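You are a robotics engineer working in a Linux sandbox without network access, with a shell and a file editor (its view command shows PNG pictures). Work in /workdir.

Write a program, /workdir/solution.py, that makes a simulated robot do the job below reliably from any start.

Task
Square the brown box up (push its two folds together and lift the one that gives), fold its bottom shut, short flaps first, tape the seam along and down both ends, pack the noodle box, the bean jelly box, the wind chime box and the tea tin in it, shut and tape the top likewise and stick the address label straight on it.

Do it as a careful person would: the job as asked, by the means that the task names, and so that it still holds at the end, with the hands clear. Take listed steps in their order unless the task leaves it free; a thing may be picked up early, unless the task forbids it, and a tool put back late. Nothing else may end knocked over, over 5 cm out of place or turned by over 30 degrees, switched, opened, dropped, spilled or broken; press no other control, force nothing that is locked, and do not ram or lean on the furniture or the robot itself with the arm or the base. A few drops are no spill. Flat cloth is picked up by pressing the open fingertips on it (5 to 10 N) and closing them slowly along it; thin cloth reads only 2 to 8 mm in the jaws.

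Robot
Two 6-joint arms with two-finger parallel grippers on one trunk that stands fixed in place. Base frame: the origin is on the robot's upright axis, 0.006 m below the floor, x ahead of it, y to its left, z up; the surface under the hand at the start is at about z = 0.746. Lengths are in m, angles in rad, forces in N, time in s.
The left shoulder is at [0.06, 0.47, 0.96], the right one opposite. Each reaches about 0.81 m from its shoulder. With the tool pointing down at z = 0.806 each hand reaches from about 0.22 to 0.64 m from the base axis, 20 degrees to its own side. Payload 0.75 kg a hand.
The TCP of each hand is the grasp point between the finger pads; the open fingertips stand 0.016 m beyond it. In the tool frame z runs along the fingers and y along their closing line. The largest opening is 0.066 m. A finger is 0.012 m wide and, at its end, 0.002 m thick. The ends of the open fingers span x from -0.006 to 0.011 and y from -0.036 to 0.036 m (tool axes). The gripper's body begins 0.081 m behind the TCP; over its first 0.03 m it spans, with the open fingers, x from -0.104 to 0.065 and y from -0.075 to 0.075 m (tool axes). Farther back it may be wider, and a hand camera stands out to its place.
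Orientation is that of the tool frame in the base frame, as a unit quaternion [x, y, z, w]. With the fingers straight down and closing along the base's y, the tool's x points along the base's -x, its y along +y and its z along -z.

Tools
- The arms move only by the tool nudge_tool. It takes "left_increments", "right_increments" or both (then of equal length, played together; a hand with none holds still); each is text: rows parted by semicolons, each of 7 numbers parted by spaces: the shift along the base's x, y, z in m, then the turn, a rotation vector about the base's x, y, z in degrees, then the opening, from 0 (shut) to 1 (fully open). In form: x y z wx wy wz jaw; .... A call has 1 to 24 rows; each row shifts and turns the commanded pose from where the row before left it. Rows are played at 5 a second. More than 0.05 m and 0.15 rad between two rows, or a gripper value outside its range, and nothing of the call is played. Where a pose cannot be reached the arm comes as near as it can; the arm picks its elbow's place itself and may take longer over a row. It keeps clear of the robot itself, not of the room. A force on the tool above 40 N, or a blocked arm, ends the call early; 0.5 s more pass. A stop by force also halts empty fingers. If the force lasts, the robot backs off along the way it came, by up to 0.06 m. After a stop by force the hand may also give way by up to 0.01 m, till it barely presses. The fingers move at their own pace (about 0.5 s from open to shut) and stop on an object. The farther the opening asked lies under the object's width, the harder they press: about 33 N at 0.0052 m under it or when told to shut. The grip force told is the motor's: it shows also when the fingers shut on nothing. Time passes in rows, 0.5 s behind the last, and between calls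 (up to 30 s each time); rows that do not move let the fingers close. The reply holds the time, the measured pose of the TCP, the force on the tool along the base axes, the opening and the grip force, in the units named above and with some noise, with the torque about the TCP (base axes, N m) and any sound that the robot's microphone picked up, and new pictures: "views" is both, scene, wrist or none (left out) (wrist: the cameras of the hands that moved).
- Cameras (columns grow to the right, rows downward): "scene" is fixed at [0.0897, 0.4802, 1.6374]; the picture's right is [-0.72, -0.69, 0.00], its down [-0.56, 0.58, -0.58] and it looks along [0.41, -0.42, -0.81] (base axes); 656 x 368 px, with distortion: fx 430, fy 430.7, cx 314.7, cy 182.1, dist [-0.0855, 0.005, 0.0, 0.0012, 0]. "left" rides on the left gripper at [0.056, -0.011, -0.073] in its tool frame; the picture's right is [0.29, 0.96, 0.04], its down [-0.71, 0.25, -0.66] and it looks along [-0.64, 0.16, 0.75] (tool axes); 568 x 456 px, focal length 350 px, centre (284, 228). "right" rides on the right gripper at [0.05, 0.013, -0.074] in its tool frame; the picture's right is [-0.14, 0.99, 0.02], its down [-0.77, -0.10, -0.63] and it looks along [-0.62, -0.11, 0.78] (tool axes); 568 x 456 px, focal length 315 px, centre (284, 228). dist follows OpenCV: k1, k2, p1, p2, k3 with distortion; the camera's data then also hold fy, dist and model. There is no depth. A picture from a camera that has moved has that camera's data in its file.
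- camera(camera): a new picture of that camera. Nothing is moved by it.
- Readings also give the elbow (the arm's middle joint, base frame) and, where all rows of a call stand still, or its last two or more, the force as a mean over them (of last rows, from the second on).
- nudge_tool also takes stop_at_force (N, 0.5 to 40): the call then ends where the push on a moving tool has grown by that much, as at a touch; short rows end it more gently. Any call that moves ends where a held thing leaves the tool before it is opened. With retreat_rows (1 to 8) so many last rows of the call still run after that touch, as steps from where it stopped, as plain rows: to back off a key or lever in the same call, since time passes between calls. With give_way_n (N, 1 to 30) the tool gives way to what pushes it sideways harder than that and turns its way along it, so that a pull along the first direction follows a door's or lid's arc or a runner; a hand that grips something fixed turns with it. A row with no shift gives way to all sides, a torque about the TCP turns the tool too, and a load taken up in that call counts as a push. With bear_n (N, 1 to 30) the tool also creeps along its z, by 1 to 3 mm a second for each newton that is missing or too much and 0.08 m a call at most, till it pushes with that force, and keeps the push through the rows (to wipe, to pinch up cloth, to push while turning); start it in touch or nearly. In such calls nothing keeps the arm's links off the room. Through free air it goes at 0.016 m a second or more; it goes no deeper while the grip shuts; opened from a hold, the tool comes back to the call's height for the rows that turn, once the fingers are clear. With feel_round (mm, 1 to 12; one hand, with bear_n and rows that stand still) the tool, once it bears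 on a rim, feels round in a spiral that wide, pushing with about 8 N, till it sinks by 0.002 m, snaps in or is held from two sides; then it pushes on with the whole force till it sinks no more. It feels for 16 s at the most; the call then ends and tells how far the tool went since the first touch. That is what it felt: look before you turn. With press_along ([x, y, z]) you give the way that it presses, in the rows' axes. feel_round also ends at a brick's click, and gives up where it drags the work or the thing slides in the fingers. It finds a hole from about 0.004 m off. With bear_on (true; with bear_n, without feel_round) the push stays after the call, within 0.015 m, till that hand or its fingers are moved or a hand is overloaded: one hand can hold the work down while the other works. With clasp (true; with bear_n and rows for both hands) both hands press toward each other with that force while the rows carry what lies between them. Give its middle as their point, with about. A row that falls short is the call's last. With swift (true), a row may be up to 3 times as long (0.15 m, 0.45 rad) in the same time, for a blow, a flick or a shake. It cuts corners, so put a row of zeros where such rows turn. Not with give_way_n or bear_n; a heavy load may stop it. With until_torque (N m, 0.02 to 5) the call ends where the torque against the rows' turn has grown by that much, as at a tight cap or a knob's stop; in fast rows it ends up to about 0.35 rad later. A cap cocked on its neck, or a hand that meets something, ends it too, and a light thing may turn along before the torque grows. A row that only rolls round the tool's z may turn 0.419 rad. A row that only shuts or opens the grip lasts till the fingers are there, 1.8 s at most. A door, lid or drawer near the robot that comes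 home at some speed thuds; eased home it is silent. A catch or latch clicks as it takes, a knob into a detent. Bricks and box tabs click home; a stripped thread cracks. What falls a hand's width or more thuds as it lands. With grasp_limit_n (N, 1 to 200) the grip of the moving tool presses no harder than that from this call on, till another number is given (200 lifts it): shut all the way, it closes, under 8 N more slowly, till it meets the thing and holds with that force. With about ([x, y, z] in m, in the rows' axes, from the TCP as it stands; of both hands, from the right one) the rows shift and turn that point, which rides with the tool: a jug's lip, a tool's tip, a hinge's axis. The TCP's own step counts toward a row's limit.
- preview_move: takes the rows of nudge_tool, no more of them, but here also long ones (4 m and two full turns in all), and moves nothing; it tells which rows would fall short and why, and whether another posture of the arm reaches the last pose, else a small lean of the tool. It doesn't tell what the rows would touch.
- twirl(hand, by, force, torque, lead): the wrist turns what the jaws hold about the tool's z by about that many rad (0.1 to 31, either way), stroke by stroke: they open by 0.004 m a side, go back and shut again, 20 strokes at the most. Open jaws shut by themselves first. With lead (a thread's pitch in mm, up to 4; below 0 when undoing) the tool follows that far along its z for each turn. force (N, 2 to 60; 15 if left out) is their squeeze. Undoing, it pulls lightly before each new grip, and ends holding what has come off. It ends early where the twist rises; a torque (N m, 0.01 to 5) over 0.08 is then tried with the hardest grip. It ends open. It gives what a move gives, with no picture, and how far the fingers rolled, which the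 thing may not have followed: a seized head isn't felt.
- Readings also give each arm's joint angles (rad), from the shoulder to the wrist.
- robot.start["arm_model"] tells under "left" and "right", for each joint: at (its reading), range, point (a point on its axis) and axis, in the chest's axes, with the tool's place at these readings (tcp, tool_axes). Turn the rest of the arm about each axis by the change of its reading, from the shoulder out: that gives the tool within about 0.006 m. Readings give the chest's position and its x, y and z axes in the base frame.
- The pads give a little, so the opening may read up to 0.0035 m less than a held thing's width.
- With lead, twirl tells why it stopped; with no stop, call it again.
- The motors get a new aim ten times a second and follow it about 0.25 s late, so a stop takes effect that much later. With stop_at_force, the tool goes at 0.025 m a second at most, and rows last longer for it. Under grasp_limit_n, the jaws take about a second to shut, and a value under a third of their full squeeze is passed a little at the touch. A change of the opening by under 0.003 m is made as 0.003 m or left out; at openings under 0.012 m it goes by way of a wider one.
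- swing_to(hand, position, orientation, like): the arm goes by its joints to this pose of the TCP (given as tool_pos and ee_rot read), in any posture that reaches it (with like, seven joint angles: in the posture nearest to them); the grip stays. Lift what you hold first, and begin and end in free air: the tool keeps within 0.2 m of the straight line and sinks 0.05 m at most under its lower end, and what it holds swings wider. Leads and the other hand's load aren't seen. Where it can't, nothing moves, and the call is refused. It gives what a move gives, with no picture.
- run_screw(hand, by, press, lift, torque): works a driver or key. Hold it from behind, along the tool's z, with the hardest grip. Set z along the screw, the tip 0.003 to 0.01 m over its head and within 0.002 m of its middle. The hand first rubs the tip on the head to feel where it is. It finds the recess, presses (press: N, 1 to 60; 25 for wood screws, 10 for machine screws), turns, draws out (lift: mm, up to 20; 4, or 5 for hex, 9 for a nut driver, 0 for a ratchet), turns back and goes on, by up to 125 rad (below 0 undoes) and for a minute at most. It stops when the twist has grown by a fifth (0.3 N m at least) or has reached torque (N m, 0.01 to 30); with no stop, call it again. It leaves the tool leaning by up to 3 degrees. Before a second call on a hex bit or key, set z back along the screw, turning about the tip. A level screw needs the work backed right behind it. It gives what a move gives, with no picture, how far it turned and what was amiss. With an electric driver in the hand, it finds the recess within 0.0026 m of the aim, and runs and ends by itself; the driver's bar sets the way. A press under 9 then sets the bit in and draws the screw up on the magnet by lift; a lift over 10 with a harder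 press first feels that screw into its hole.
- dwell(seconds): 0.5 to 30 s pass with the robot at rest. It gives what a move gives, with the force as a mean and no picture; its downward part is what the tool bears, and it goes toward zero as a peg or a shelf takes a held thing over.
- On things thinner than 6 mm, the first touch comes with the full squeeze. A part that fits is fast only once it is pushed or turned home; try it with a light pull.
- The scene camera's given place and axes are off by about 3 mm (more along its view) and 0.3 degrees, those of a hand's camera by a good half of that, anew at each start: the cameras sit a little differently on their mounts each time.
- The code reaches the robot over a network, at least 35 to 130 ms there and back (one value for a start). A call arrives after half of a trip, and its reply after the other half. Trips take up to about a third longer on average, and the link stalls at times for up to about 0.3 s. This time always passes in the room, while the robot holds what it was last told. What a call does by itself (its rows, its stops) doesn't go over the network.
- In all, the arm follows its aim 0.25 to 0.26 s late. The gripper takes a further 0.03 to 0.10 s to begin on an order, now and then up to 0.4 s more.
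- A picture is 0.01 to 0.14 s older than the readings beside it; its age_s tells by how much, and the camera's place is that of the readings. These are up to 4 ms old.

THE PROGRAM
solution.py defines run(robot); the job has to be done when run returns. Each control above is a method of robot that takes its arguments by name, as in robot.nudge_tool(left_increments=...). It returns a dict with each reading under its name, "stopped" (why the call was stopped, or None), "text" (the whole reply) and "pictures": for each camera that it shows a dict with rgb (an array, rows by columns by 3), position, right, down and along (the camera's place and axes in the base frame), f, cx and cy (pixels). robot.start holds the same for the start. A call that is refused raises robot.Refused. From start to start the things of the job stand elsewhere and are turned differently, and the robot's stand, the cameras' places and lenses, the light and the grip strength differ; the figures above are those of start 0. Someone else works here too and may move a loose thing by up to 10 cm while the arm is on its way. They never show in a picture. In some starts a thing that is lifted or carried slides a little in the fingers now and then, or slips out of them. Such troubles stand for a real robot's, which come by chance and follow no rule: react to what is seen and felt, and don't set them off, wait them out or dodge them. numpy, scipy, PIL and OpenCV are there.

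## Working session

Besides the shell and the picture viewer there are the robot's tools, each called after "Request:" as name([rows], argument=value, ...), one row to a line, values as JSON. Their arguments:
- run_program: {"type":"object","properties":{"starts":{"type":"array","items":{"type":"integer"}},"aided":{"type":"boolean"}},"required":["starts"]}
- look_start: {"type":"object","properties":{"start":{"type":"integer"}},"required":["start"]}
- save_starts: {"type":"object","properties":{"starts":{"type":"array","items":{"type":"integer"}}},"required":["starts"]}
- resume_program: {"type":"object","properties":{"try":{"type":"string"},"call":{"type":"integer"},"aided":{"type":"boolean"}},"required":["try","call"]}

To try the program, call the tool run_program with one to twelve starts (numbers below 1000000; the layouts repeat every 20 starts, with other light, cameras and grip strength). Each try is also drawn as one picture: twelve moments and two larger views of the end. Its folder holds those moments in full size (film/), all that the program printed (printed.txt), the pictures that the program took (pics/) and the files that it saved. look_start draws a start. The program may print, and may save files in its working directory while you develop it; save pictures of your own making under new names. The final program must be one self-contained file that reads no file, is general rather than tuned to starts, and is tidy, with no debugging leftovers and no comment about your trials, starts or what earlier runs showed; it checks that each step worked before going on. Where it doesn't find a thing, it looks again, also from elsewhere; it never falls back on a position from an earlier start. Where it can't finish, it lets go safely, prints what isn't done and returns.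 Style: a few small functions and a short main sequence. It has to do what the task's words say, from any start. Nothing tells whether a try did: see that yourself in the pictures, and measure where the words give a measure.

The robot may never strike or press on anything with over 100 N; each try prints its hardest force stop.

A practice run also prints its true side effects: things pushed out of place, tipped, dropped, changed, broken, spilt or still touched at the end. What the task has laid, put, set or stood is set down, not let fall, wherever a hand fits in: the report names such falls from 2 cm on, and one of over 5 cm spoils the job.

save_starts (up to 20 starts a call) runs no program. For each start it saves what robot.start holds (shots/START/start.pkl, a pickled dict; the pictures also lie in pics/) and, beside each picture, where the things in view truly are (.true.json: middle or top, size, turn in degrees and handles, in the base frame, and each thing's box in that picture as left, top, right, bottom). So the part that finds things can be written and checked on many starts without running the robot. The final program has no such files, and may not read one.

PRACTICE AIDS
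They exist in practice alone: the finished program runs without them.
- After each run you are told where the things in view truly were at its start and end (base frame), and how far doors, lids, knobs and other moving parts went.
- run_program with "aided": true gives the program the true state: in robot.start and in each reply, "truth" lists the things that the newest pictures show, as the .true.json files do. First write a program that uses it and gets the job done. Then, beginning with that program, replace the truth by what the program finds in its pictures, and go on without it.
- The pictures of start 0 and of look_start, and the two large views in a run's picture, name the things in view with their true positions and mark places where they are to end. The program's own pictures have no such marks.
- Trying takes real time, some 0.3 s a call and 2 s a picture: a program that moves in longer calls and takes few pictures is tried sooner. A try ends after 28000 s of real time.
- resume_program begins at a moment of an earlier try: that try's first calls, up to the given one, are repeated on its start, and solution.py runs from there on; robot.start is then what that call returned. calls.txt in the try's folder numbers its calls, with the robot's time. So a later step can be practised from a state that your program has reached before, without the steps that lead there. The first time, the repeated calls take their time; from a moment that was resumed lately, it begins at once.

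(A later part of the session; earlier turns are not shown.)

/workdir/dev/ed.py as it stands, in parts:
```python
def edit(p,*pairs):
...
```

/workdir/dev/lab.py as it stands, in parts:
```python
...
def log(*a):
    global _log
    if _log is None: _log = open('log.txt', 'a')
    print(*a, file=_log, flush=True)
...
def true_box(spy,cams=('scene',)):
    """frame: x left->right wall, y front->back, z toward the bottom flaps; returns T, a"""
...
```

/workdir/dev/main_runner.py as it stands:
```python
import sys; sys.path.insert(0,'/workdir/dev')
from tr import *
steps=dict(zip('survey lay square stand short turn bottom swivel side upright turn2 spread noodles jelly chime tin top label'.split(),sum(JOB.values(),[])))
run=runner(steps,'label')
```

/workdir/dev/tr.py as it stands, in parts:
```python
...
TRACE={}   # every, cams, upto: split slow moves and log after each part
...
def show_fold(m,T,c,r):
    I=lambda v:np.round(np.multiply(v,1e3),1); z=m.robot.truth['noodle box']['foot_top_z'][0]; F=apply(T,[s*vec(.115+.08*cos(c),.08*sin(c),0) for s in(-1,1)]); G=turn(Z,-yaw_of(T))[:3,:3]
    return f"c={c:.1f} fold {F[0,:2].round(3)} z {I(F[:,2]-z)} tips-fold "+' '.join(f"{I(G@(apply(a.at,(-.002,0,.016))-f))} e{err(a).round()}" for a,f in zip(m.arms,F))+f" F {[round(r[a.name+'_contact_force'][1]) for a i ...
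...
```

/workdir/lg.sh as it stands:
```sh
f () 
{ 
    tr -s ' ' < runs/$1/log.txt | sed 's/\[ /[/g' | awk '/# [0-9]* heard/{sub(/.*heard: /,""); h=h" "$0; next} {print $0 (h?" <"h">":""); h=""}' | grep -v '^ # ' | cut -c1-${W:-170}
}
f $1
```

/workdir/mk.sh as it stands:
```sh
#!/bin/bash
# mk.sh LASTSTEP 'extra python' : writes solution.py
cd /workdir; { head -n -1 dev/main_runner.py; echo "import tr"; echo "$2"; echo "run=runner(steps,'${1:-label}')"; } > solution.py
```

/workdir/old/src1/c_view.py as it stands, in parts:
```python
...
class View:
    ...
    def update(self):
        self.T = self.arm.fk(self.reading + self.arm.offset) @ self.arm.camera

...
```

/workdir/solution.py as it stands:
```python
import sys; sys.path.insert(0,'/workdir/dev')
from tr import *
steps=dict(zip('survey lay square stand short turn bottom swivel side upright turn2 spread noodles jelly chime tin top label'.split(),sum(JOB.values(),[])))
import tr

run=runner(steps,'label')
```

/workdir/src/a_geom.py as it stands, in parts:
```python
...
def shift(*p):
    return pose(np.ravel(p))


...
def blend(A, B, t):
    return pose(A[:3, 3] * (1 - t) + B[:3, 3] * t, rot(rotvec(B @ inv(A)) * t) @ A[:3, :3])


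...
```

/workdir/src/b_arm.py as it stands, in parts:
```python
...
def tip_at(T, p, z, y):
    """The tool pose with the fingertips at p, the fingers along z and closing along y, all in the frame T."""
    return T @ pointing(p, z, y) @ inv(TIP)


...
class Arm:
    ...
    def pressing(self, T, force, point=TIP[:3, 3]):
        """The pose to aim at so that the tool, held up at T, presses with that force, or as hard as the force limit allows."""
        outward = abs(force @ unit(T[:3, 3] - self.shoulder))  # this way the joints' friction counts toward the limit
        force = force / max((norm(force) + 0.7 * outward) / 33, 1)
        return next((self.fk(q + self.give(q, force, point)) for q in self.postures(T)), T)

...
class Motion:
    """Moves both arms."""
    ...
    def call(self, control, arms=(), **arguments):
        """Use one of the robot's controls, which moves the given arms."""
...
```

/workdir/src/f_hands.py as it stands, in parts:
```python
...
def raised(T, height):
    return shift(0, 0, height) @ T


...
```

```bash
cd /workdir && ./lg.sh 139_start6 | cut -c1-260 | head -70; echo ------; ./lg.sh 139_start7 | cut -c1-260 | head -60
```

```text
 cal [0.2 -1.7 -0.4 0. ] 0.95
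 locate noodle [-4 0 0] 0.89 
 locate jelly [1 2 0] 0.72 
 locate chime [1 0 0] 0.94 
 locate tea [-2 -3 0] 0.64 
 locate tape [-3 -3 0] 0.84 
 locate address [0 1 0] 0.73 
CKPT survey 139_start6 63 t=107
 bring noodle bo [0.38 0.17]
 locate noodle [1 0 0] 0.93 near
 close noodle [1 -1 0] z-1 [92] change [0.1 -0.4]
 to [0.34 0.19]
CKPT lay 139_start6 85 t=164
 aside tea tin [0.29 -0.35]
 locate tea [-3 -1 0] 0.75 near
 close tea [-2 -1 0] z-1 [64] change [1.1 -0.3]
 to [0.38 -0.42]
 aside noodle bo [0.34 0.19]
 locate noodle [1 0 0] 0.94 near
 close noodle [0 0 0] z-1 [93] change [-0.7 0.1]
 to [0.37 0.36]
 > gives 0.0109
 box [79, 86] moved [14. 4.] 2 c=32 [0 0 0 0] err [0. -3. -1.] -0.5 c=33 b[-0 0 0 1] t[? 0 0 0]
CKPT pushed 139_start6 156 t=322
 ! 165 a move was cut short: stopped in row 3 (right hand): the held thing left the tool; the commanded pose is now the measured one
 box [15, 16, 83, 83] moved [-16. 79.] -7 c=82 [0 0 0 0] err [0. -2. -0.] 0.1 c=82 b[-0 0 -0 1] t[-0 -1 1 0]
CKPT pushed 139_start6 191 t=399
 ! 196 a move was cut short: stopped in row 2 (right hand): the held thing left the tool; the commanded pose is now the measured one
 ! 197 a move was cut short: stopped (right hand): the held thing left the tool; the commanded pose is now the measured one
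 box [34, 33, 42, 43, 32, 33] moved [0. 0.] 0 c=85 [0 0 0 0] err [4. -36. -25.] 0.6 c=71 b[-0 0 -0 1] t[-1 -1 1 1]
RETRY 233 Trouble('the box is not as it should be') square_up:127><genexpr>:127>overbend:121>find_tube:25>find_box:195
 box [33, 32, 43, 43, 30, 30] moved [0. 0.] 0 c=85 [0 0 0 0] err [4. -36. -25.] 0.6 c=71 b[-0 0 -0 1] t[-1 -1 1 1]
 box [4, 16, 31, 34, 29, 29] moved [0. 0.] 0 c=2 [0 0 0 0] err [-51. -109. -94.] 38.3 c=65 b[-0 0 0 1] t[-1 -1 1 1]
FAIL Trouble('the box is not to be found') persist:48>find_box_anew:34
------
 cal [1.1 2.3 -1.3 0.2] 0.95
 locate noodle [-2 3 1] 0.79 
 locate jelly [-3 4 0] 0.91 
 locate chime [-3 3 0] 0.92 
 locate tea [3 2 0] 0.63 
 locate tape [3 2 0] 0.70 
 locate address [-2 4 1] 0.80 
CKPT survey 139_start7 63 t=107
CKPT lay 139_start7 64 t=121
 > gives 0.0099
 box [93] moved [-0. -4.] 0 c=33 [0 0 0 0] err [2. 2. -1.] 0.0 c=33 b[-0 -0 -0 0] t[-0 0 0 0]
CKPT pushed 139_start7 92 t=179
 ! 101 a move was cut short: stopped in row 3 (right hand): the held thing left the tool; the commanded pose is now the measured one
 box [22, 49, 86] moved [5. 93.] 1 c=76 [0 0 -1 0] err [2. 3. -1.] 0.1 c=76 b[-0 0 -0 0] t[-0 0 -0 0]
CKPT pushed 139_start7 127 t=258
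 aside noodle bo [0.36 0.19]
 locate noodle [-2 2 0] 0.94 near
 close noodle [-2 2 0] z-2 [92] change [-0.5 0.1]
 to [0.32 0.28]
 ! 161 a move was cut short: stopped in row 12 (right hand): the force on the tool passed its limit at 40 N (the readings are from after the stop); the comma
RETRY 161 Blocked('a move was cut short: stopped in row 12 (right hand): the force on the tool passed its limi square_up:127><genexpr>:127>overbend:118>advance:196>move:3
 box [9, 9, 36, 44, 29, 30] moved [0. 0.] 0 c=76 [0 0 -1 0] err [23. -73. -37.] 0.9 c=91 b[-1 0 -0 2] t[-0 -0 1 -1]
 box [11, 11, 12, 13, 6, 8] moved [0. 0.] 0 c=2 [0 0 0 0] err [-107. -107. -122.] -24.9 c=91 b[-1 0 -0 2] t[-0 -0 0 -1]
FAIL Trouble('the box is not to be found') persist:48>find_box_anew:34
```

```bash
cd /workdir && for s in 9 10 12 13; do echo "== $s"; ./lg.sh 139_start$s | cut -c1-200 | sed -n '/CKPT lay/,/CKPT square/p' | grep -v "locate\|close\| to " ; done; for s in 8 11; do echo "== $s"; ./lg.sh 136_start$s | cut -c1-200 | sed -n '/CKPT lay/,/CKPT square/p' | grep -v "locate\|close\| to " ; done; sed -n 120,170p dev/tr.py; grep -n "" runs/139_start7/calls.txt | sed -n 92,112p | cut -c1-150
```

```text
== 9
CKPT lay 139_start9 63 t=114
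 aside tea tin [0.46 -0.26]
 slide gun
 by [0.034 0.009]
 aside noodle bo [0.44 0.24]
 > gives 0.009
 box [80, 78] moved [-12. -4.] -0 c=33 [0 0 0 0] err [3. -0. 2.] -0.3 c=32 b[-0 0 0 0] t[-0 0 0 0]
CKPT pushed 139_start9 150 t=287
 box [82, 84] moved [1. 6.] 0 c=92 [0 0 0 0] err [3. -0. 3.] -0.4 c=92 b[-0 0 -0 0] t[-0 0 -0 0]
CKPT square 139_start9 177 t=350
== 10
CKPT lay 139_start10 64 t=117
 aside tea tin [0.34 -0.33]
 > gives 0.0113
 box [92] moved [-4. 3.] -1 c=29 [0 0 0 0] err [2. 1. 4.] 0.4 c=28 b[0 0 0 1] t[-0 0 0 0]
CKPT pushed 139_start10 115 t=213
 box [88] moved [-1. 1.] 0 c=90 [0 0 0 0] err [1. 1. 5.] 0.4 c=90 b[0 0 -0 1] t[-0 0 -0 0]
CKPT square 139_start10 142 t=274
== 12
CKPT lay 139_start12 64 t=120
 aside tea tin [0.29 -0.28]
 > gives 0.0107
 box [93] moved [-3. 13.] -3 c=32 [0 0 0 0] err [2. 2. 1.] -0.3 c=32 b[-0 0 0 1] t[-0 0 0 0]
CKPT pushed 139_start12 110 t=212
 aside noodle bo [0.44 0.19]
 ! 139 a move was cut short: stopped in row 3 (right hand): the held thing left the tool; the commanded pose is now the measured one
 box [86] moved [-3. 2.] 1 c=89 [0 0 0 0] err [1. 1. 2.] -0.1 c=89 b[-0 0 -0 1] t[-0 0 -0 0]
CKPT square 139_start12 158 t=322
== 13
CKPT lay 139_start13 63 t=116
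 aside tea tin [0.32 -0.29]
 slide gun
 by [-0.017 -0.01 ]
 aside noodle bo [0.41 0.2 ]
 > gives 0.0096
 box [81, 81] moved [-5. -4.] 0 c=31 [0 0 0 0] err [-2. 2. -0.] 0.6 c=32 b[-0 0 0 0] t[-0 0 0 0]
CKPT pushed 139_start13 156 t=292
 box [40, 41, 90] moved [3. 91.] -0 c=73 [0 0 0 0] err [-3. 3. 1.] 0.8 c=74 b[-0 0 -0 0] t[-0 0 -0 0]
CKPT pushed 139_start13 191 t=370
 aside noodle bo [0.35 0.23]
 box [88] moved [-1. 3.] -1 c=90 [0 0 0 0] err [-3. 2. 1.] 0.7 c=89 b[-0 0 -0 0] t[-0 0 -0 0]
CKPT square 139_start13 238 t=477
== 8
CKPT lay 136_start8 64 t=116
 aside noodle bo [0.47 0.23]
 > gives 0.0085
 box [85] moved [-4. -2.] 1 c=36 [0 0 0 0] err [-3. -1. 0.] 0.1 c=36 b[-0 0 1 0] t[0 -0 0 0]
CKPT pushed 136_start8 104 t=204
 box [89] moved [-1. 3.] 0 c=89 [0 0 0 0] err [-4. -1. 1.] -0.0 c=89 b[-0 0 1 0] t[1 0 -0 0]
CKPT square 136_start8 130 t=264
== 11
CKPT lay 136_start11 63 t=116
 aside noodle bo [0.4 0.21]
 > gives 0.0027
 box [91] moved [-7. -1.] 1 c=2 [0 0 0 0] err [-3. -7. 1.] -0.7 c=2 b[-0 0 0 -0] t[-0 0 -1 1]
 > gives 0.0083
 box [88] moved [-9. 12.] -3 c=44 [0 0 0 0] err [-5. -7. 1.] -0.9 c=44 b[2 0 1 0] t[-0 0 -1 1]
CKPT pushed 136_start11 122 t=242
 ! 133 a move was cut short: stopped in row 3 (right hand): the held thing left the tool; the commanded pose is now the measured one
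 box [88] moved [2. 3.] -1 c=91 [0 0 0 0] err [-3. -7. 1.] -0.6 c=90 b[1 0 1 0] t[-0 0 -1 1]
CKPT square 136_start11 149 t=305
        if TRACE['upto']<=0: raise Trouble('trace over')
def show_tape(m,T,c,r):
    T=T@turn(X,180*(T[2,2]<0)); R=m.right; t=m.robot.truth['red tape gun']; H=R.at@inv(grasp(hold_on(Thing(GUN,BASE,GUN.size),180),0)); v=np.subtract(t['centre'],t['handles'][0])@H[:3,:3]
    tw=np.degrees(np.arctan2(v[1],v[0]))-9.5; dr=np.degrees(v[2]/.095); G=pose(t['centre'],H[:3,:3])@turn(Y,-dr)@turn(Z,tw); P=apply(inv(T)@G,ROLLER.T[:3,3]-(0,0,.029))
    M=apply(inv(m.box.T)@R.at@R.held.T,ROLLER.T[:3,3]); sl=apply(inv(H),apply(G,GUN.hold(0)-(0,0,.029))+(m.box.T-T)[:3,3])-GUN.hold(0)
    I=lambda v:np.round(np.multiply(v,1e3)).astype(int)
    return f"rol {I(P-(0,0,TOP))} mod {I(M-P)} slid {I(sl)} tw {tw:.0f} dr {dr:.0f} tilt {t['tilt']} w {R.width*1e3:.1f} tq {np.dot(r['right_torque'],R.at[:3,2]):.2f} box {I((T-m.box.T)[:2,3])}"
class Done(Exception): pass
def until_prepared(f):
    def step(b):
        old=lab.prepare
        def new(*a,**k): old(*a,**k); raise Done
        lab.prepare=new
        try: f(b)
        except Done: pass
        finally: lab.prepare=old
    return step
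def show_fold(m,T,c,r):
    I=lambda v:np.round(np.multiply(v,1e3),1); z=m.robot.truth['noodle box']['foot_top_z'][0]; F=apply(T,[s*vec(.115+.08*cos(c),.08*sin(c),0) for s in(-1,1)]); G=turn(Z,-yaw_of(T))[:3,:3]
    return f"c={c:.1f} fold {F[0,:2].round(3)} z {I(F[:,2]-z)} tips-fold "+' '.join(f"{I(G@(apply(a.at,(-.002,0,.016))-f))} e{err(a).round()}" for a,f in zip(m.arms,F))+f" F {[round(r[a.name+'_contact_force'][1]) for a in m.arms]} tilt {T[2,2]:.2f}"
Motion.heard=[]; Bench.gun_place=None; Arm.busy=False; Arm.held=None
@wrapm(lab,'label_error')
def _(old,b,place,slope):
    LAST.pop('fits',0); E=BASE
    try: E=old(b,place,slope); return E
    finally:
        s=f"  label {keep(b,'label')} {(E[:2,3]*1e3).round()} {yaw_of(E):.1f}"
        if b.robot.truth:
            T,c=true_box(b.robot); T=T@turn(X,180*(T[2,2]<0)); t=b.robot.truth['address label']
            s+=f" true {(apply(inv(T@LABEL_PLACE),t['centre'])*1e3).round()} {wrap(t['yaw']-yaw_of(T@LABEL_PLACE)):.1f} tilt {t['tilt']} {t['foot_top_z']}"
        log(s)
def after_prepare(nth=1,**opts):
    old=lab.prepare; n=[0]
    def new(*a,**k):
        TRACE.clear(); r=old(*a,**k); n[0]+=1
        if n[0]>=nth: TRACE.update(opts)
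        return r
    lab.prepare=new
92:92 179.2 s dwell
93:93 182.5 s nudge_tool
94:94 186.4 s nudge_tool
95:95 188.7 s nudge_tool
96:96 194.2 s nudge_tool
97:97 195.4 s nudge_tool
98:98 196.7 s nudge_tool
99:99 198.5 s nudge_tool
100:100 199.7 s nudge_tool
101:101 201.7 s nudge_tool
102:102 202.6 s swing_to
103:103 203.5 s swing_to
104:104 205.3 s nudge_tool
105:105 206.5 s nudge_tool
106:106 207.7 s nudge_tool
107:107 213.4 s nudge_tool
108:108 228.0 s dwell
109:109 232.3 s nudge_tool
110:110 234.8 s nudge_tool
111:111 236.0 s dwell
112:112 236.1 s camera
```

```bash
cd /workdir && ./mk.sh square 'tr.VERBOSE=True; tr.PERSIST=False; after_prepare(nth=1,every=1,upto=16,show=show_fold)'
```

```text
(no output)
```

Request:
resume_program(try="139_start7", call=92, aided=true)

```text
start 7: the program ran to its end; ended at 258 s after 57 calls; force stops 0; side effects: gift box right is still touched; picture: runs/140_start7/film.png
truly, at the start (base frame, m): brown box middle [0.408, 0.0, 0.734], turned -92.0 degrees; noodle box middle [0.359, 0.19, 0.747], turned -71.0 degrees; brown box inside top [0.363, 0.002, 0.815], turned -92.0 degrees; bean jelly box middle [0.491, 0.348, 0.746], turned 104.0 degrees; wind chime box middle [0.297, 0.438, 0.758], turned -158.0 degrees; tea tin middle [0.269, -0.338, 0.766], turned -99.0 degrees; address label middle [0.567, 0.223, 0.807], turned -92.0 degrees; brown box back wall middle [0.401, -0.16, 0.743], turned to 178.0 degrees (shut 90.0, open 0.0); brown box back top flap middle [0.493, -0.164, 0.743], turned to 0.0 degrees (shut 90.0, open 0.0); brown box back bottom flap middle [0.31, -0.156, 0.743], turned to 0.0 degrees (shut 90.0, open 0.0); brown box left wall middle [0.409, 0.035, 0.74], turned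 to 2.0 degrees (shut 90.0, open 0.0); brown box front top flap middle [0.499, -0.004, 0.734], turned to 0.0 degrees (shut 90.0, open 0.0); brown box front bottom flap middle [0.317, 0.003, 0.734], turned to 0.0 degrees (shut 90.0, open 0.0); brown box left top flap middle [0.497, 0.031, 0.74], turned to 0.0 degrees (shut 90.0, open 0.0); brown box left bottom flap middle [0.322, 0.038, 0.74], turned to 0.0 degrees (shut 90.0, open 0.0); red tape gun middle [0.432, -0.417, 0.761], turned -4.0 degrees
truly, at the end (base frame, m): brown box middle [0.443, 0.002, 0.734], turned -89.0 degrees; noodle box middle [0.359, 0.19, 0.747], turned -71.0 degrees; bean jelly box middle [0.491, 0.348, 0.746], turned 104.0 degrees; wind chime box middle [0.297, 0.438, 0.758], turned -158.0 degrees; tea tin middle [0.269, -0.338, 0.766], turned -99.0 degrees; address label middle [0.567, 0.223, 0.807], turned -92.0 degrees; brown box right wall middle [0.445, -0.124, 0.815], turned to 83.1 degrees (shut 90.0, open 0.0); brown box right bottom flap middle [0.358, -0.126, 0.815], turned to -0.0 degrees (shut 90.0, open 0.0); brown box right top flap middle [0.532, -0.123, 0.815], turned to -0.0 degrees (shut 90.0, open 0.0); brown box back wall middle [0.443, -0.017, 0.896], turned to 96.9 degrees (shut 90.0, open 0.0); brown box left wall middle [0.441, 0.109, 0.815], turned to 83.1 degrees (shut 90.0, open 0.0); brown box back bottom flap middle [0.352, -0.018, 0.896], turned to 0.2 degrees (shut 90.0, open 0.0); brown box back top flap middle [0.535, -0.016, 0.896], turned to 0.2 degrees (shut 90.0, open 0.0); brown box left bottom flap middle [0.354, 0.108, 0.815], turned to -0.1 degrees (shut 90.0, open 0.0); brown box left top flap middle [0.529, 0.111, 0.815], turned to -0.0 degrees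 (shut 90.0, open 0.0); brown box front bottom flap middle [0.352, 0.001, 0.734], turned to 0.0 degrees (shut 90.0, open 0.0)
truly, parts that move: brown box back wall turns from 90 (shut) to 0 (open) degrees: 178 at the start, 53.3 to 178 on the way, 96.9 at the end; brown box back top flap turns from 90 (shut) to 0 (open) degrees: 0 at the start, 0 to 0.2 on the way, 0.2 at the end; brown box back bottom flap turns from 90 (shut) to 0 (open) degrees: 0 at the start, 0 to 0.2 on the way, 0.2 at the end; brown box left wall turns from 90 (shut) to 0 (open) degrees: 2 at the start, 2 to 126.7 on the way, 83.1 at the end; brown box front top flap turns from 90 (shut) to 0 (open) degrees: 0 at the start, 0 to 0 on the way, 0 at the end; brown box front bottom flap turns from 90 (shut) to 0 (open) degrees: 0 at the start, 0 to 0.1 on the way, 0 at the end; brown box left top flap turns from 90 (shut) to 0 (open) degrees: 0 at the start, 0 to 0 on the way, -0 at the end; brown box left bottom flap turns from 90 (shut) to 0 (open) degrees: 0 at the start, -0.1 to 0 on the way, -0.1 at the end
```

```bash
cd /workdir && ./lg.sh 140_start7 | cut -c1-250
```

```text
CKPT pushed 140_start7 93 t=180
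 plan left 0.05 open=0 back=12 
 plan right 0.02 open=0 back=0 
 1/3 #99 c=32.8 fold [0.438 0.009] z [4.1 89.8] tips-fold [-65.2 -16.7 213.3] e[-0. -2. -2.] [11.2 8.2 37.2] e[1. -0. -0.] F [0, 1] tilt -0.00
 2/3 #102 c=32.8 fold [0.438 0.009] z [4.1 89.9] tips-fold [-8.5 4.5 22.9] e[1. -0. -1.] [-14.5 7.5 6.3] e[0. 1. 1.] F [10, -1] tilt 0.00
 3/3 #105 c=31.0 fold [0.439 0.007] z [3.2 86.3] tips-fold [1. 6.8 8.4] e[1. -1. -0.] [-30.3 6.8 -7.2] e[-1. 0. -1.] F [8, -2] tilt -0.00
 1/1 #108 c=43.7 fold [0.439 0.007] z [3.6 113.9] tips-fold [-0.1 7.4 9.6] e[3. -2. 1.] [-33.3 5.6 -9.2] e[1. -0. -1.] F [-9, -2] tilt -0.00
 1/1 #111 c=55.7 fold [0.439 0.007] z [3.8 136.2] tips-fold [-2.5 6.2 8.5] e[3. 1. -1.] [-29.4 6. -11.3] e[1. -1. -0.] F [-10, -1] tilt -0.00
 1/1 #114 c=67.9 fold [0.438 0.007] z [3.2 152.3] tips-fold [-2.9 7.8 13.5] e[5. 1. 1.] [-24.1 5.9 -12.9] e[2. -3. 1.] F [-7, -3] tilt 0.00
 1/1 #117 c=80.9 fold [0.438 0.006] z [3.6 162.3] tips-fold [-5.1 5.5 13.6] e[4. 2. -2.] [-18.5 5.4 -13.9] e[3. -2. 4.] F [-8, -6] tilt -0.00
 ! 118 a move was cut short: stopped in row 3 (right hand): the held thing left the tool; the commanded pose is now the measured one
 1/1 #123 c=108.4 fold [0.438 0.005] z [10. 156.6] tips-fold [-16. 4.1 28.4] e[3. 2. -3.] [-8.3 6.3 -11.2] e[7. -2. 9.] F [-6, -8] tilt 0.00
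 1/1 #126 c=126.7 fold [0.439 -0.001] z [28.8 141.1] tips-fold [-33.5 3.9 20.1] e[3. 2. -2.] [-6.6 5.4 -8.6] e[5. 1. 8.] F [-1, -6] tilt -0.00
 1/4 #130 c=99.6 fold [0.438 0.085] z [3.3 161.5] tips-fold [-39.2 -6.4 241.6] e[0. -2. 0.] [33.4 -3.5 -40.5] e[3. -2. 0.] F [-6, 1] tilt 0.00
 2/4 #133 c=104.8 fold [0.439 0.093] z [3.3 158.1] tips-fold [-31.5 -6.9 241.7] e[0. -2. 0.] [37.8 -4.4 -45.6] e[-1. -1. -2.] F [-5, -9] tilt 0.00
 3/4 #136 c=107.8 fold [0.439 0.101] z [3.6 155.9] tips-fold [-23.5 -7.6 241.4] e[0. -2. 0.] [42.4 -3.4 -50.1] e[0. -2. -2.] F [-4, -10] tilt 0.00
 4/4 #139 c=112.5 fold [0.44 0.109] z [3.5 151.3] tips-fold [-15.9 -8.6 241.4] e[0. -2. 0.] [48.8 -2.8 -55.3] e[0. -0. -2.] F [-6, -10] tilt -0.00
 1/6 #143 c=107.9 fold [0.441 0.116] z [3.7 155.8] tips-fold [-14. -5.2 240.5] e[2. -0. 2.] [42.9 -0.6 -48.6] e[1. 1. -0.] F [-4, 3] tilt -0.00
 2/6 #146 c=94.2 fold [0.441 0.117] z [3.4 163.2] tips-fold [-12.9 -5. 240.8] e[2. -0. 2.] [32. -1. -39.3] e[1. -0. -0.] F [-4, 8] tilt 0.00
 3/6 #149 c=83.1 fold [0.441 0.117] z [3.3 162.6] tips-fold [-6.5 -7.1 239.4] e[0. -0. -1.] [28. -2.4 -26.8] e[0. -0. -0.] F [2, 6] tilt 0.00
FAIL Trouble('trace over') square_up:127><genexpr>:127>overbend:120>advance:196
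```

```bash
cd /workdir && cat dev/dry.py | head -120; cat dry.sh; cat dev/ed.py; grep -c . ckpt/index.txt; grep "pushed" ckpt/index.txt | tail -40 | tr '\n' ';'
```

```text
"""Kinematics-only run with true places: python3 dev/dry.py first last [layouts]"""
import sys,os,time; sys.path.insert(0,'/workdir/dev'); sys.path.insert(0,'/workdir')
os.makedirs('/workdir/tmp/dry',exist_ok=True); os.chdir('/workdir/tmp/dry')
import lab; from data import *
import solution, tr; tr.TRACE.clear()
tr.log=lambda *a: OUT.append(' '.join(map(str,a)).strip()); tr.VERBOSE='-v' in sys.argv; args=[a for a in sys.argv[1:] if a!='-v']
class Fake:
    class Refused(Exception): pass
    def __init__(s,start): s.start=start; s.state=dict(start); s.t=0; s.n=0; s.truth={}
    def out(s,dt):
        s.t+=dt; s.n+=1
        for a in s.b.arms:
            s.state[a.name+'_joint angles']=np.insert(a.wanted,2,0); s.state[a.name+'_gripper_width']=a.opening; s.state[a.name+'_grasp_force']=22
            if a.opening==0:
                for t in s.b.things.values():
                    if norm(apply(t.T,t.kind.hold(t.size) if t.kind is not LABEL else (0,0,9))-apply(a.aim,TIP[:3,3]))<.035: s.state[a.name+'_gripper_width']=t.blocks()[-1].size[1]
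                if a.cargo: s.state[a.name+'_gripper_width']=a.width
        return dict(s.state,text='',stopped=None)
    def swing_to(s,**k): return s.out(2)
    def nudge_tool(s,**k): return s.out(.6+max(v.count(';')+1 for v in k.values() if isinstance(v,str))/5)
    def dwell(s,seconds): return s.out(seconds)
Bench.snap=lambda b,arm=None: None
Bench.locate=lambda b,kind,views,near=None:(b.things[kind],1)
Bench.refine=lambda b,t,*a:(t,1)
def fb(b,**k):
    for a in b.free_arms():
        b.look(a,b.box.T[:3,3],0,45,.38)
    return b.box
Bench.find_box=fb
if os.path.exists('/workdir/dev/dry_more.py'): exec(open('/workdir/dev/dry_more.py').read())
names=list(solution.steps); QUIET=[]
CACHE=args[0][0]=='+'; args[0]=args[0].lstrip('+')
if ':' in args[0]: first,args[0]=args[0].split(':'); QUIET=names[:names.index(first)]
if 'square' in QUIET: solution.steps['square']=lambda b: setattr(b,'box',lying_carton(*(apply(b.box.T,(.1,0,0))[:2]*(0,1)+(work_spot(b)[0],0)),b.table[2,3],yaw_of(b.box.T),90))
for s,T in layouts():
    if args[1:] and str(s) not in args[1:]: continue
    OUT=[]; f=Fake(pickle.load(open(f'/workdir/shots/{s}/start.pkl','rb'))); b=f.b=Bench(f); p=true_flatbox(T); t0=time.time()
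    b.box=lying_carton(*p,2); b.table=shift(np.clip(p[0]-.16,.235,.325),0,p[2])
    T.setdefault('red tape gun',dict(centre=[p[0]+.04,-.44],yaw=10,size=[0,0,0]))
    for n,(k,dy) in TRUE.items(): b.things[k]=Thing(k,level(*T[n]['centre'][:2],p[2],T[n]['yaw']+dy),vec(*T[n]['size'])[[1,0,2] if dy else [0,1,2]] if len(k.size) else vec())
    m=T.get('magazine bundle')
    if m: C=np.vstack(MAP)+p[2]*Z; b.clutter=C[Block(level(*m['centre'][:2],p[2],m['yaw']),vec(*m['size'])).gaps(C)<.005][::3]
    for a in b.arms: b.swing(a,PARKED)
    try:
        if CACHE: name='load'; b,f.state=unpickle(f'{s}_{QUIET[-1]}.pkl'); b.robot=f; f.b=b
        for name in names[len(QUIET) if CACHE else 1:names.index(args[0])+1]:
            k=len(OUT); solution.steps[name](b)
            b.robot=None; dump((b,{k:v for k,v in f.state.items() if k!='pictures'}),f'{s}_{name}.pkl'); b.robot=f
            if len(OUT)>k: OUT.insert(k,f'[{name}]')
            OUT[:]=[o for o in OUT if not o.startswith('>')]
            if name in QUIET and name!='lay': del OUT[k:]
    except Exception as e: OUT.append(f'FAIL [{name}] {e} @'+'>'.join(x.name for x in traceback.extract_tb(e.__traceback__) if '/src/' in x.filename))
    print(s,'t=%.0f cpu=%.0f'%(f.t,time.time()-t0),' | '.join(OUT),flush=True)
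#!/bin/bash
# all layouts on two processors
cd /workdir; export OMP_NUM_THREADS=1 OPENBLAS_NUM_THREADS=1
python3 dev/dry.py "$@" 0 1 2 3 4 5 6 7 8 9 > tmp/d0.txt 2>&1 & python3 dev/dry.py "$@" 10 11 12 13 14 15 16 17 18 19 > tmp/d1.txt 2>&1; wait; cat tmp/d0.txt tmp/d1.txt | sed 's/ q=\[[^]]*\];//g; s/plan //g; s/open=0.0/o/g; s/ d=0.[0-9]*//g; s/t=[0-9]* cpu=//; s/ | /|/g; s/strain/s/g; s/gap 30@0//g; s/card 30@0//g; s/the \([a-z]*\) hand has no room or no reach//' | cut -c1-${W:-400}
def edit(p,*pairs):
    import glob; p=p if '/' in p else glob.glob('/workdir/src/'+p+'*.py')[0]
    s=open(p).read()
    for a,b in zip(pairs[::2],pairs[1::2]):
        if isinstance(a,tuple): i=s.index(a[0]); j=s.index(a[1],i) if a[1] else len(s); s=s[:i]+b+s[j:]; continue
        assert s.count(a)==1,(s.count(a),a)
        s=s.replace(a,b)
    open(p,'w').write(s)
306
pushed 130_start8 109 214.7_1.3771_1.0634_6.1530;pushed 134_start10 313 382.9_1.3866_1.1138_7.1020;pushed 136_start10 83 163.9_1.3873_1.1175_7.1000;pushed 136_start8 104 203.5_1.3971_1.1329_7.2280;pushed 136_start11 122 242.0_1.3822_1.1235_7.2400;pushed 136_start6 129 269.8_1.3820_1.0821_6.1930;pushed 136_start9 129 252.3_1.3607_1.0482_6.5100;pushed 136_start10 248 446.0_1.3879_1.1152_7.1020;pushed 139_start7 92 179.2_1.3226_1.0240_6.0010;pushed 139_start10 115 212.7_1.3810_1.1089_7.0900;pushed 139_start12 110 212.4_1.3319_1.0264_5.9610;pushed 139_start7 127 258.0_1.5162_1.0220_5.3320;pushed 139_start13 156 292.0_1.3455_1.0597_6.0750;pushed 139_start9 150 287.2_1.3544_1.0585_6.1740;pushed 139_start6 156 321.8_1.3371_1.0325_5.9300;pushed 139_start13 191 370.4_1.5414_1.0559_5.4080;pushed 139_start6 191 399.2_1.5434_1.0548_5.3730;pushed 140_start7 93 180.3_1.3227_1.0237_6.0030;
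```

```bash
cd /workdir/dev && python3 - <<'E'
from ed import edit
edit('g',"""        tool = tip_at(point, (0, 0, 0), (cos(slope), 0, -sin(slope)), -Z) @ shift(0, 0, -out - 0.7 * away)
        return arm.pressing(raised(tool, away), -wall""","""        tool = tip_at(point, (-away, 0, 0), (cos(slope), 0, -sin(slope)), -Z) @ shift(0, 0, -out)
        return arm.pressing(raised(tool, away), -wall""")
E
cd ..; ./mk.sh square 'tr.VERBOSE=True; tr.PERSIST=False'; cat lg.sh tl.sh st.sh
```

```text
f () 
{ 
    tr -s ' ' < runs/$1/log.txt | sed 's/\[ /[/g' | awk '/# [0-9]* heard/{sub(/.*heard: /,""); h=h" "$0; next} {print $0 (h?" <"h">":""); h=""}' | grep -v '^ # ' | cut -c1-${W:-170}
}
f $1
./logs.sh $1 | tr -s ' ' | sed 's/\[ /[/g' | awk '/# [0-9]* heard/{sub(/.*heard: /,""); h=h" "$0; next} {print $0 (h?" <"h">":""); h=""}' | cut -c1-${W:-170}
#!/bin/bash
# status of each start in a run
cd /workdir; N=${1:-$(ls runs | tail -1 | cut -c1-3)}
for d in $(ls -dv runs/${N}_*); do echo "== $(basename $d) $(grep CKPT $d/log.txt | tail -1 | cut -d' ' -f2,4,5) $(grep -o 'heard.*' $d/log.txt | grep -o '[a-z]*' | grep -v 'heard\|rip' | sort | uniq -c | tr -s ' \n' ' ') !$(grep -c '^  !' $d/log.txt)"
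grep -v '^  # \|^  > \[' $d/log.txt | grep -m${M:-2} -B${T:-2} '^RETRY\|^FAIL' | tr -s ' ' | sed 's/a move was cut short: //; s/(the readings are from after the stop)//; s/\[ /[/g' | cut -c1-${W:-230}; grep ^FAIL $d/log.txt | cut -c1-100; done
```

Request:
resume_program(try="139_start7", call=92, aided=true)

```text
start 7: the program ran to its end; ended at 368 s after 83 calls; force stops 0; side effects: none; picture: runs/141_start7/film.png
truly, at the start (base frame, m): brown box middle [0.408, 0.0, 0.734], turned -92.0 degrees; noodle box middle [0.359, 0.19, 0.747], turned -71.0 degrees; brown box inside top [0.363, 0.002, 0.815], turned -92.0 degrees; bean jelly box middle [0.491, 0.348, 0.746], turned 104.0 degrees; wind chime box middle [0.297, 0.438, 0.758], turned -158.0 degrees; tea tin middle [0.269, -0.338, 0.766], turned -99.0 degrees; address label middle [0.567, 0.223, 0.807], turned -92.0 degrees; brown box back wall middle [0.401, -0.16, 0.743], turned to 178.0 degrees (shut 90.0, open 0.0); brown box back top flap middle [0.493, -0.164, 0.743], turned to 0.0 degrees (shut 90.0, open 0.0); brown box back bottom flap middle [0.31, -0.156, 0.743], turned to 0.0 degrees (shut 90.0, open 0.0); brown box left wall middle [0.409, 0.035, 0.74], turned to 2.0 degrees (shut 90.0, open 0.0); brown box front top flap middle [0.499, -0.004, 0.734], turned to 0.0 degrees (shut 90.0, open 0.0); brown box front bottom flap middle [0.317, 0.003, 0.734], turned to 0.0 degrees (shut 90.0, open 0.0); brown box left top flap middle [0.497, 0.031, 0.74], turned to 0.0 degrees (shut 90.0, open 0.0); brown box left bottom flap middle [0.322, 0.038, 0.74], turned to 0.0 degrees (shut 90.0, open 0.0); red tape gun middle [0.432, -0.417, 0.761], turned -4.0 degrees
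truly, at the end (base frame, m): brown box middle [0.444, -0.006, 0.734], turned -91.0 degrees; noodle box middle [0.325, 0.277, 0.747], turned 174.0 degrees; bean jelly box middle [0.491, 0.348, 0.746], turned 104.0 degrees; wind chime box middle [0.297, 0.438, 0.758], turned -158.0 degrees; tea tin middle [0.269, -0.338, 0.766], turned -99.0 degrees; address label middle [0.567, 0.224, 0.807], turned -92.0 degrees; brown box back bottom flap middle [0.353, 0.001, 0.897], turned to 0.1 degrees (shut 90.0, open 0.0); brown box left bottom flap middle [0.358, 0.115, 0.815], turned to -0.1 degrees (shut 90.0, open 0.0); brown box right bottom flap middle [0.355, -0.118, 0.815], turned to -0.0 degrees (shut 90.0, open 0.0); brown box back wall middle [0.444, 0.0, 0.897], turned to 88.0 degrees (shut 90.0, open 0.0); brown box right wall middle [0.442, -0.12, 0.816], turned to 92.0 degrees (shut 90.0, open 0.0); brown box left wall middle [0.446, 0.114, 0.815], turned to 92.0 degrees (shut 90.0, open 0.0); brown box back top flap middle [0.535, -0.001, 0.898], turned to -1.3 degrees (shut 90.0, open 0.0); brown box right top flap middle [0.53, -0.121, 0.815], turned to -0.0 degrees (shut 90.0, open 0.0); brown box left top flap middle [0.533, 0.108, 0.816], turned to 6.4 degrees (shut 90.0, open 0.0); brown box front bottom flap middle [0.353, -0.004, 0.734], turned to 0.7 degrees (shut 90.0, open 0.0)
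truly, parts that move: brown box back wall turns from 90 (shut) to 0 (open) degrees: 178 at the start, 45 to 178 on the way, 88 at the end; brown box back top flap turns from 90 (shut) to 0 (open) degrees: 0 at the start, -11.9 to 0 on the way, -1.3 at the end; brown box back bottom flap turns from 90 (shut) to 0 (open) degrees: 0 at the start, 0 to 0.1 on the way, 0.1 at the end; brown box left wall turns from 90 (shut) to 0 (open) degrees: 2 at the start, 2 to 135 on the way, 92 at the end; brown box front top flap turns from 90 (shut) to 0 (open) degrees: 0 at the start, 0 to 0 on the way, 0 at the end; brown box front bottom flap turns from 90 (shut) to 0 (open) degrees: 0 at the start, 0 to 0.7 on the way, 0.7 at the end; brown box left top flap turns from 90 (shut) to 0 (open) degrees: 0 at the start, 0 to 17.9 on the way, 6.4 at the end; brown box left bottom flap turns from 90 (shut) to 0 (open) degrees: 0 at the start, -0.1 to 0 on the way, -0.1 at the end
```

Request:
resume_program(try="139_start13", call=156, aided=true)

```text
start 13: the program ran to its end; ended at 473 s after 82 calls; force stops 0; side effects: none; picture: runs/142_start13/film.png
truly, at the start (base frame, m): brown box middle [0.468, 0.025, 0.744], turned -97.0 degrees; noodle box middle [0.418, 0.201, 0.758], turned -89.0 degrees; brown box inside top [0.424, 0.031, 0.825], turned -97.0 degrees; bean jelly box middle [0.373, 0.325, 0.757], turned 100.0 degrees; wind chime box middle [0.406, 0.411, 0.769], turned -87.0 degrees; tea tin middle [0.316, -0.291, 0.778], turned -101.0 degrees; address label middle [0.596, 0.258, 0.817], turned -75.0 degrees; brown box back bottom flap middle [0.357, -0.122, 0.753], turned to 0.0 degrees (shut 90.0, open 0.0); brown box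 right bottom flap middle [0.356, -0.157, 0.747], turned to -0.0 degrees (shut 90.0, open 0.0); brown box back wall middle [0.447, -0.134, 0.753], turned to 178.0 degrees (shut 90.0, open 0.0); brown box front bottom flap middle [0.377, 0.037, 0.744], turned to 0.0 degrees (shut 90.0, open 0.0); brown box right wall middle [0.443, -0.169, 0.747], turned to 2.0 degrees (shut 90.0, open 0.0); brown box left bottom flap middle [0.386, 0.071, 0.75], turned to 0.0 degrees (shut 90.0, open 0.0); brown box left wall middle [0.473, 0.06, 0.75], turned to 2.0 degrees (shut 90.0, open 0.0); brown box back top flap middle [0.538, -0.145, 0.753], turned to 0.0 degrees (shut 90.0, open 0.0); brown box right top flap middle [0.53, -0.18, 0.747], turned to -0.0 degrees (shut 90.0, open 0.0)
truly, at the end (base frame, m): brown box middle [0.444, 0.025, 0.744], turned -92.0 degrees; noodle box middle [0.407, 0.218, 0.758], turned -96.0 degrees; wind chime box middle [0.406, 0.411, 0.769], turned -87.0 degrees; tea tin middle [0.383, -0.449, 0.778], turned -38.0 degrees; address label middle [0.596, 0.258, 0.817], turned -75.0 degrees; brown box back bottom flap middle [0.352, 0.025, 0.907], turned to 0.1 degrees (shut 90.0, open 0.0); brown box right bottom flap middle [0.353, -0.091, 0.825], turned to -0.0 degrees (shut 90.0, open 0.0); brown box left bottom flap middle [0.36, 0.143, 0.826], turned to -0.1 degrees (shut 90.0, open 0.0); brown box back wall middle [0.444, 0.023, 0.907], turned to 90.8 degrees (shut 90.0, open 0.0); brown box left wall middle [0.447, 0.14, 0.826], turned to 89.2 degrees (shut 90.0, open 0.0); brown box right wall middle [0.44, -0.093, 0.826], turned to 89.2 degrees (shut 90.0, open 0.0); brown box left top flap middle [0.534, 0.137, 0.826], turned to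 1.3 degrees (shut 90.0, open 0.0); brown box back top flap middle [0.535, 0.02, 0.908], turned to -1.3 degrees (shut 90.0, open 0.0); brown box right top flap middle [0.528, -0.096, 0.825], turned to -0.0 degrees (shut 90.0, open 0.0); brown box front bottom flap middle [0.352, 0.027, 0.744], turned to 0.3 degrees (shut 90.0, open 0.0); label feeder middle [0.621, 0.265, 0.779], turned -75.0 degrees
truly, parts that move: brown box back bottom flap turns from 90 (shut) to 0 (open) degrees: 0 at the start, 0 to 0.1 on the way, 0.1 at the end; brown box right bottom flap turns from 90 (shut) to 0 (open) degrees: -0 at the start, -0 to -0 on the way, -0 at the end; brown box back wall turns from 90 (shut) to 0 (open) degrees: 178 at the start, 45 to 178 on the way, 90.8 at the end; brown box front bottom flap turns from 90 (shut) to 0 (open) degrees: 0 at the start, 0 to 0.5 on the way, 0.3 at the end; brown box right wall turns from 90 (shut) to 0 (open) degrees: 2 at the start, 2 to 135 on the way, 89.2 at the end; brown box left bottom flap turns from 90 (shut) to 0 (open) degrees: 0 at the start, -0.1 to 0 on the way, -0.1 at the end; brown box left wall turns from 90 (shut) to 0 (open) degrees: 2 at the start, 2 to 135 on the way, 89.2 at the end; brown box back top flap turns from 90 (shut) to 0 (open) degrees: 0 at the start, -2.1 to 0 on the way, -1.3 at the end
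```

```bash
cd /workdir && ./lg.sh 141_start7 | cut -c1-200; ./lg.sh 142_start13 | cut -c1-200
```

```text
CKPT pushed 141_start7 93 t=180
 plan left 0.06 open=0 back=12 
 plan right 0.02 open=0 back=0 
 ! 102 a move was cut short: stopped in row 3 (right hand): the held thing left the tool; the commanded pose is now the measured one
 box [18, 17, 87] moved [6. 93.] 0 c=68 [0 0 0 1] err [1. 3. -1.] 0.2 c=68 b[-0 0 -0 0] t[-0 0 -0 0]
CKPT pushed 141_start7 128 t=259
 aside noodle bo [0.36 0.19]
 locate noodle [-2 2 0] 0.93 near
 plan left 0.03 open=0.0622 spin=0 pitc=0 roll=0 alon=0 
 close noodle [-3 2 0] z-2 [92] change [-0.6 0.3]
 to [0.32 0.28]
 plan left 0.06 open=0 back=12 
 plan right 0.37 open=0 back=0 (card -2@13 strain 0.78@14/20 d=0.558 q=[0.8 0.8 1. 0.3 1. 0.7]; gap 30@0)
 ! 153 a move was cut short: stopped in row 2 (right hand): the held thing left the tool; the commanded pose is now the measured one
 box [92] moved [-1. -5.] -1 c=92 [0 0 0 0] err [1. 3. -1.] 0.3 c=92 b[-0 0 -0 1] t[-0 -1 6 0]
CKPT square 141_start7 175 t=368
CKPT pushed 142_start13 157 t=293
 plan left 0.02 open=0 back=0 
 plan right 0.02 open=0 back=0 
 box [41, 41, 85] moved [4. 99.] 0 c=66 [1 0 0 0] err [-4. 3. 1.] 0.7 c=66 b[-0 0 0 0] t[-0 0 0 1]
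CKPT pushed 142_start13 190 t=370
 aside noodle bo [0.35 0.23]
 locate noodle [-4 0 1] 0.94 near
 plan left 0.07 open=0.0634 spin=0 pitc=0 roll=0 alon=0 
 close noodle [-4 1 1] z-0 [67] change [-0.2 0.4]
 to [0.4 0.22]
 plan left 0.64 open=0 back=12 (card 30@0 strain 0.17@14/20 d=0.369 q=[-0.1 0.3 2. 1.2 1.3 -0.9]; gap 5@4)
 plan right 0.61 open=0 back=0 (card -2@14 strain 0.93@14/20 d=0.570 q=[0.8 0.9 0.9 0.3 1.1 0.7]; gap 30@0)
 ! 218 a move was cut short: stopped in row 2 (right hand): the held thing left the tool; the commanded pose is now the measured one
 box [89] moved [1. -0.] -1 c=89 [0 0 0 0] err [-4. 2. 1.] 0.8 c=89 b[-0 0 -0 0] t[-0 -1 1 0]
CKPT square 142_start13 238 t=473
```

```bash
cd /workdir && cat > dev/x_ob.py <<'E'
import tr
from tr import *
old=Motion.move
def fine(m,ways,speed=.1):
    if len(ways)==2 and len(ways[m.left])==4:
        T,c=true_box(m.robot,('scene',)); log('gripped',show_fold(m,T,c,m.call('dwell',seconds=.5)))
        ways={a:[blend(a.aim,w[0],t) for t in (.04,.08,.14,.22,.35,.6)]+w for a,w in ways.items()}
        TRACE.update(every=1,upto=8,show=show_fold)
    return old(m,ways,speed)
Motion.move=fine
E
./mk.sh square 'tr.VERBOSE=True; tr.PERSIST=False; import x_ob'
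```

```text
(no output)
```

Request:
resume_program(try="139_start13", call=156, aided=true)

```text
start 13: the program ran to its end; ended at 341 s after 41 calls; force stops 0; side effects: gift box right is still touched; gift box back is still touched; picture: runs/143_start13/film.png
truly, at the start (base frame, m): brown box middle [0.468, 0.025, 0.744], turned -97.0 degrees; noodle box middle [0.418, 0.201, 0.758], turned -89.0 degrees; brown box inside top [0.424, 0.031, 0.825], turned -97.0 degrees; bean jelly box middle [0.373, 0.325, 0.757], turned 100.0 degrees; wind chime box middle [0.406, 0.411, 0.769], turned -87.0 degrees; tea tin middle [0.316, -0.291, 0.778], turned -101.0 degrees; address label middle [0.596, 0.258, 0.817], turned -75.0 degrees; brown box back bottom flap middle [0.357, -0.122, 0.753], turned to 0.0 degrees (shut 90.0, open 0.0); brown box right bottom flap middle [0.356, -0.157, 0.747], turned to -0.0 degrees (shut 90.0, open 0.0); brown box back wall middle [0.447, -0.134, 0.753], turned to 178.0 degrees (shut 90.0, open 0.0); brown box front bottom flap middle [0.377, 0.037, 0.744], turned to 0.0 degrees (shut 90.0, open 0.0); brown box right wall middle [0.443, -0.169, 0.747], turned to 2.0 degrees (shut 90.0, open 0.0); brown box left bottom flap middle [0.386, 0.071, 0.75], turned to 0.0 degrees (shut 90.0, open 0.0); brown box left wall middle [0.473, 0.06, 0.75], turned to 2.0 degrees (shut 90.0, open 0.0); brown box back top flap middle [0.538, -0.145, 0.753], turned to 0.0 degrees (shut 90.0, open 0.0); brown box right top flap middle [0.53, -0.18, 0.747], turned to -0.0 degrees (shut 90.0, open 0.0)
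truly, at the end (base frame, m): brown box middle [0.434, -0.112, 0.744], turned -90.0 degrees; noodle box middle [0.352, 0.228, 0.758], turned -71.0 degrees; brown box inside top [0.39, -0.112, 0.825], turned -90.0 degrees; bean jelly box middle [0.373, 0.325, 0.757], turned 100.0 degrees; wind chime box middle [0.406, 0.411, 0.769], turned -87.0 degrees; tea tin middle [0.383, -0.449, 0.778], turned -38.0 degrees; address label middle [0.596, 0.258, 0.817], turned -75.0 degrees; brown box right wall middle [0.434, -0.176, 0.808], turned to 130.6 degrees (shut 90.0, open 0.0); brown box right bottom flap middle [0.347, -0.176, 0.807], turned to -0.0 degrees (shut 90.0, open 0.0); brown box right top flap middle [0.521, -0.177, 0.807], turned to -0.0 degrees (shut 90.0, open 0.0); brown box back wall middle [0.435, -0.008, 0.869], turned to 49.4 degrees (shut 90.0, open 0.0); brown box back bottom flap middle [0.344, -0.007, 0.869], turned to 0.0 degrees (shut 90.0, open 0.0); brown box back top flap middle [0.527, -0.009, 0.869], turned to 0.0 degrees (shut 90.0, open 0.0); brown box front bottom flap middle [0.343, -0.111, 0.744], turned to 0.4 degrees (shut 90.0, open 0.0); brown box front top flap middle [0.526, -0.113, 0.744], turned to 0.0 degrees (shut 90.0, open 0.0); brown box left wall middle [0.436, 0.057, 0.805], turned to 130.6 degrees (shut 90.0, open 0.0)
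truly, parts that move: brown box back bottom flap turns from 90 (shut) to 0 (open) degrees: 0 at the start, 0 to 0 on the way, 0 at the end; brown box right bottom flap turns from 90 (shut) to 0 (open) degrees: -0 at the start, -0 to -0 on the way, -0 at the end; brown box back wall turns from 90 (shut) to 0 (open) degrees: 178 at the start, 49.4 to 178 on the way, 49.4 at the end; brown box front bottom flap turns from 90 (shut) to 0 (open) degrees: 0 at the start, 0 to 0.5 on the way, 0.4 at the end; brown box right wall turns from 90 (shut) to 0 (open) degrees: 2 at the start, 2 to 130.6 on the way, 130.6 at the end; brown box left bottom flap turns from 90 (shut) to 0 (open) degrees: 0 at the start, 0 to 0 on the way, -0 at the end; brown box left wall turns from 90 (shut) to 0 (open) degrees: 2 at the start, 2 to 130.6 on the way, 130.6 at the end; brown box back top flap turns from 90 (shut) to 0 (open) degrees: 0 at the start, 0 to 0 on the way, 0 at the end
```

```bash
cd /workdir && W=250 ./lg.sh 143_start13; ls runs/143_start13/pics | tail -12
```

```text
loaded /workdir/ckpt/293.1_1.3454_1.0596_6.0750.pkl 292.0_1.3454_1.0596_6.0750
CKPT pushed 143_start13 158 t=293
 plan left 0.02 open=0 back=0 
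 plan right 0.02 open=0 back=0 
 ! 167 a move was cut short: stopped in row 3 (right hand): the held thing left the tool; the commanded pose is now the measured one
gripped c=124.9 fold [0.44 0.015] z [24.1 142.3] tips-fold [-30.8 -1.6 25.3] e[3. 3. -2.] [-5.8 -2.1 -9.6] e[4. 3. 7.] F [0, -5] tilt 0.00
 1/10 #177 c=120.0 fold [0.438 0.015] z [3.7 142.2] tips-fold [-34.5 -3.2 51.1] e[-1. 1. -3.] [-6.4 -2.1 -11.9] e[3. 3. 5.] F [-6, -2] tilt 0.00
 2/10 #180 c=120.1 fold [0.437 0.015] z [3.8 142.1] tips-fold [-40.1 -1.1 58.9] e[1. 0. -1.] [-6.3 -2.2 -11.8] e[3. 4. 5.] F [-9, 2] tilt 0.00
 3/10 #183 c=120.1 fold [0.437 0.015] z [3.7 142.2] tips-fold [-48.1 -2.6 69.7] e[-0. -1. 1.] [-6.1 -2.1 -12. ] e[3. 4. 5.] F [-8, 2] tilt 0.00
 4/10 #186 c=121.1 fold [0.436 0.012] z [3.4 140.4] tips-fold [-62.6 -1.4 81.4] e[0. -1. 0.] [-5.2 -1.8 -11.8] e[2. 3. 4.] F [-8, 4] tilt -0.00
 5/10 #189 c=121.1 fold [0.436 0.012] z [3.4 140.4] tips-fold [-82.7 -1.6 101.2] e[0. -1. 1.] [-5.2 -1.8 -11.8] e[2. 4. 4.] F [-8, 4] tilt -0.00
 6/10 #192 c=122.0 fold [0.435 0.01 ] z [3.8 139.1] tips-fold [-122.1 -0.6 137.9] e[0. -1. 1.] [-5.2 -2.4 -11.5] e[1. 4. 4.] F [-7, 5] tilt 0.00
 7/10 #195 c=123.7 fold [0.434 0.004] z [3.3 136.5] tips-fold [-188.9 0.3 195.5] e[0. 0. -2.] [-3.2 -1.3 -11.5] e[1. 3. 3.] F [-5, 6] tilt 0.00
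 8/10 #198 c=130.6 fold [0.435 0.003] z [3.6 125.1] tips-fold [-189.9 0.1 195.2] e[0. 0. -2.] [-2.5 -1.8 -9.7] e[-1. 1. -0.] F [-4, -9] tilt 0.00
FAIL Trouble('trace over') square_up:127><genexpr>:127>overbend:118>advance:196
216_scene.json
216_scene.png
219_scene.json
219_scene.png
222_scene.json
222_scene.png
225_scene.json
225_scene.png
228_scene.json
228_scene.png
231_scene.json
231_scene.png
```

```bash
cd /workdir/dev && python3 - <<'E'
from ed import edit
edit('g',"""        lean = min(corner, 114)
        slope, up = (np.interp(lean, (50, 85, 114), values) for values in ((58, 46, 26), (0.008, 0.016, 0.05)))""",
"""        lean = min(corner, 102)
        slope, up = (np.interp(lean, (50, 85, 102), values) for values in ((58, 46, 27), (0.008, 0.016, 0.042)))""",
"""np.linspace(first, 114, 8)[1:]]""","""np.linspace(first, 102, 7)[1:]] + [(114, 0, 1, 0.1)]""")
E
cd ..; ./mk.sh square 'tr.VERBOSE=True; tr.PERSIST=False'
```

```text
(no output)
```

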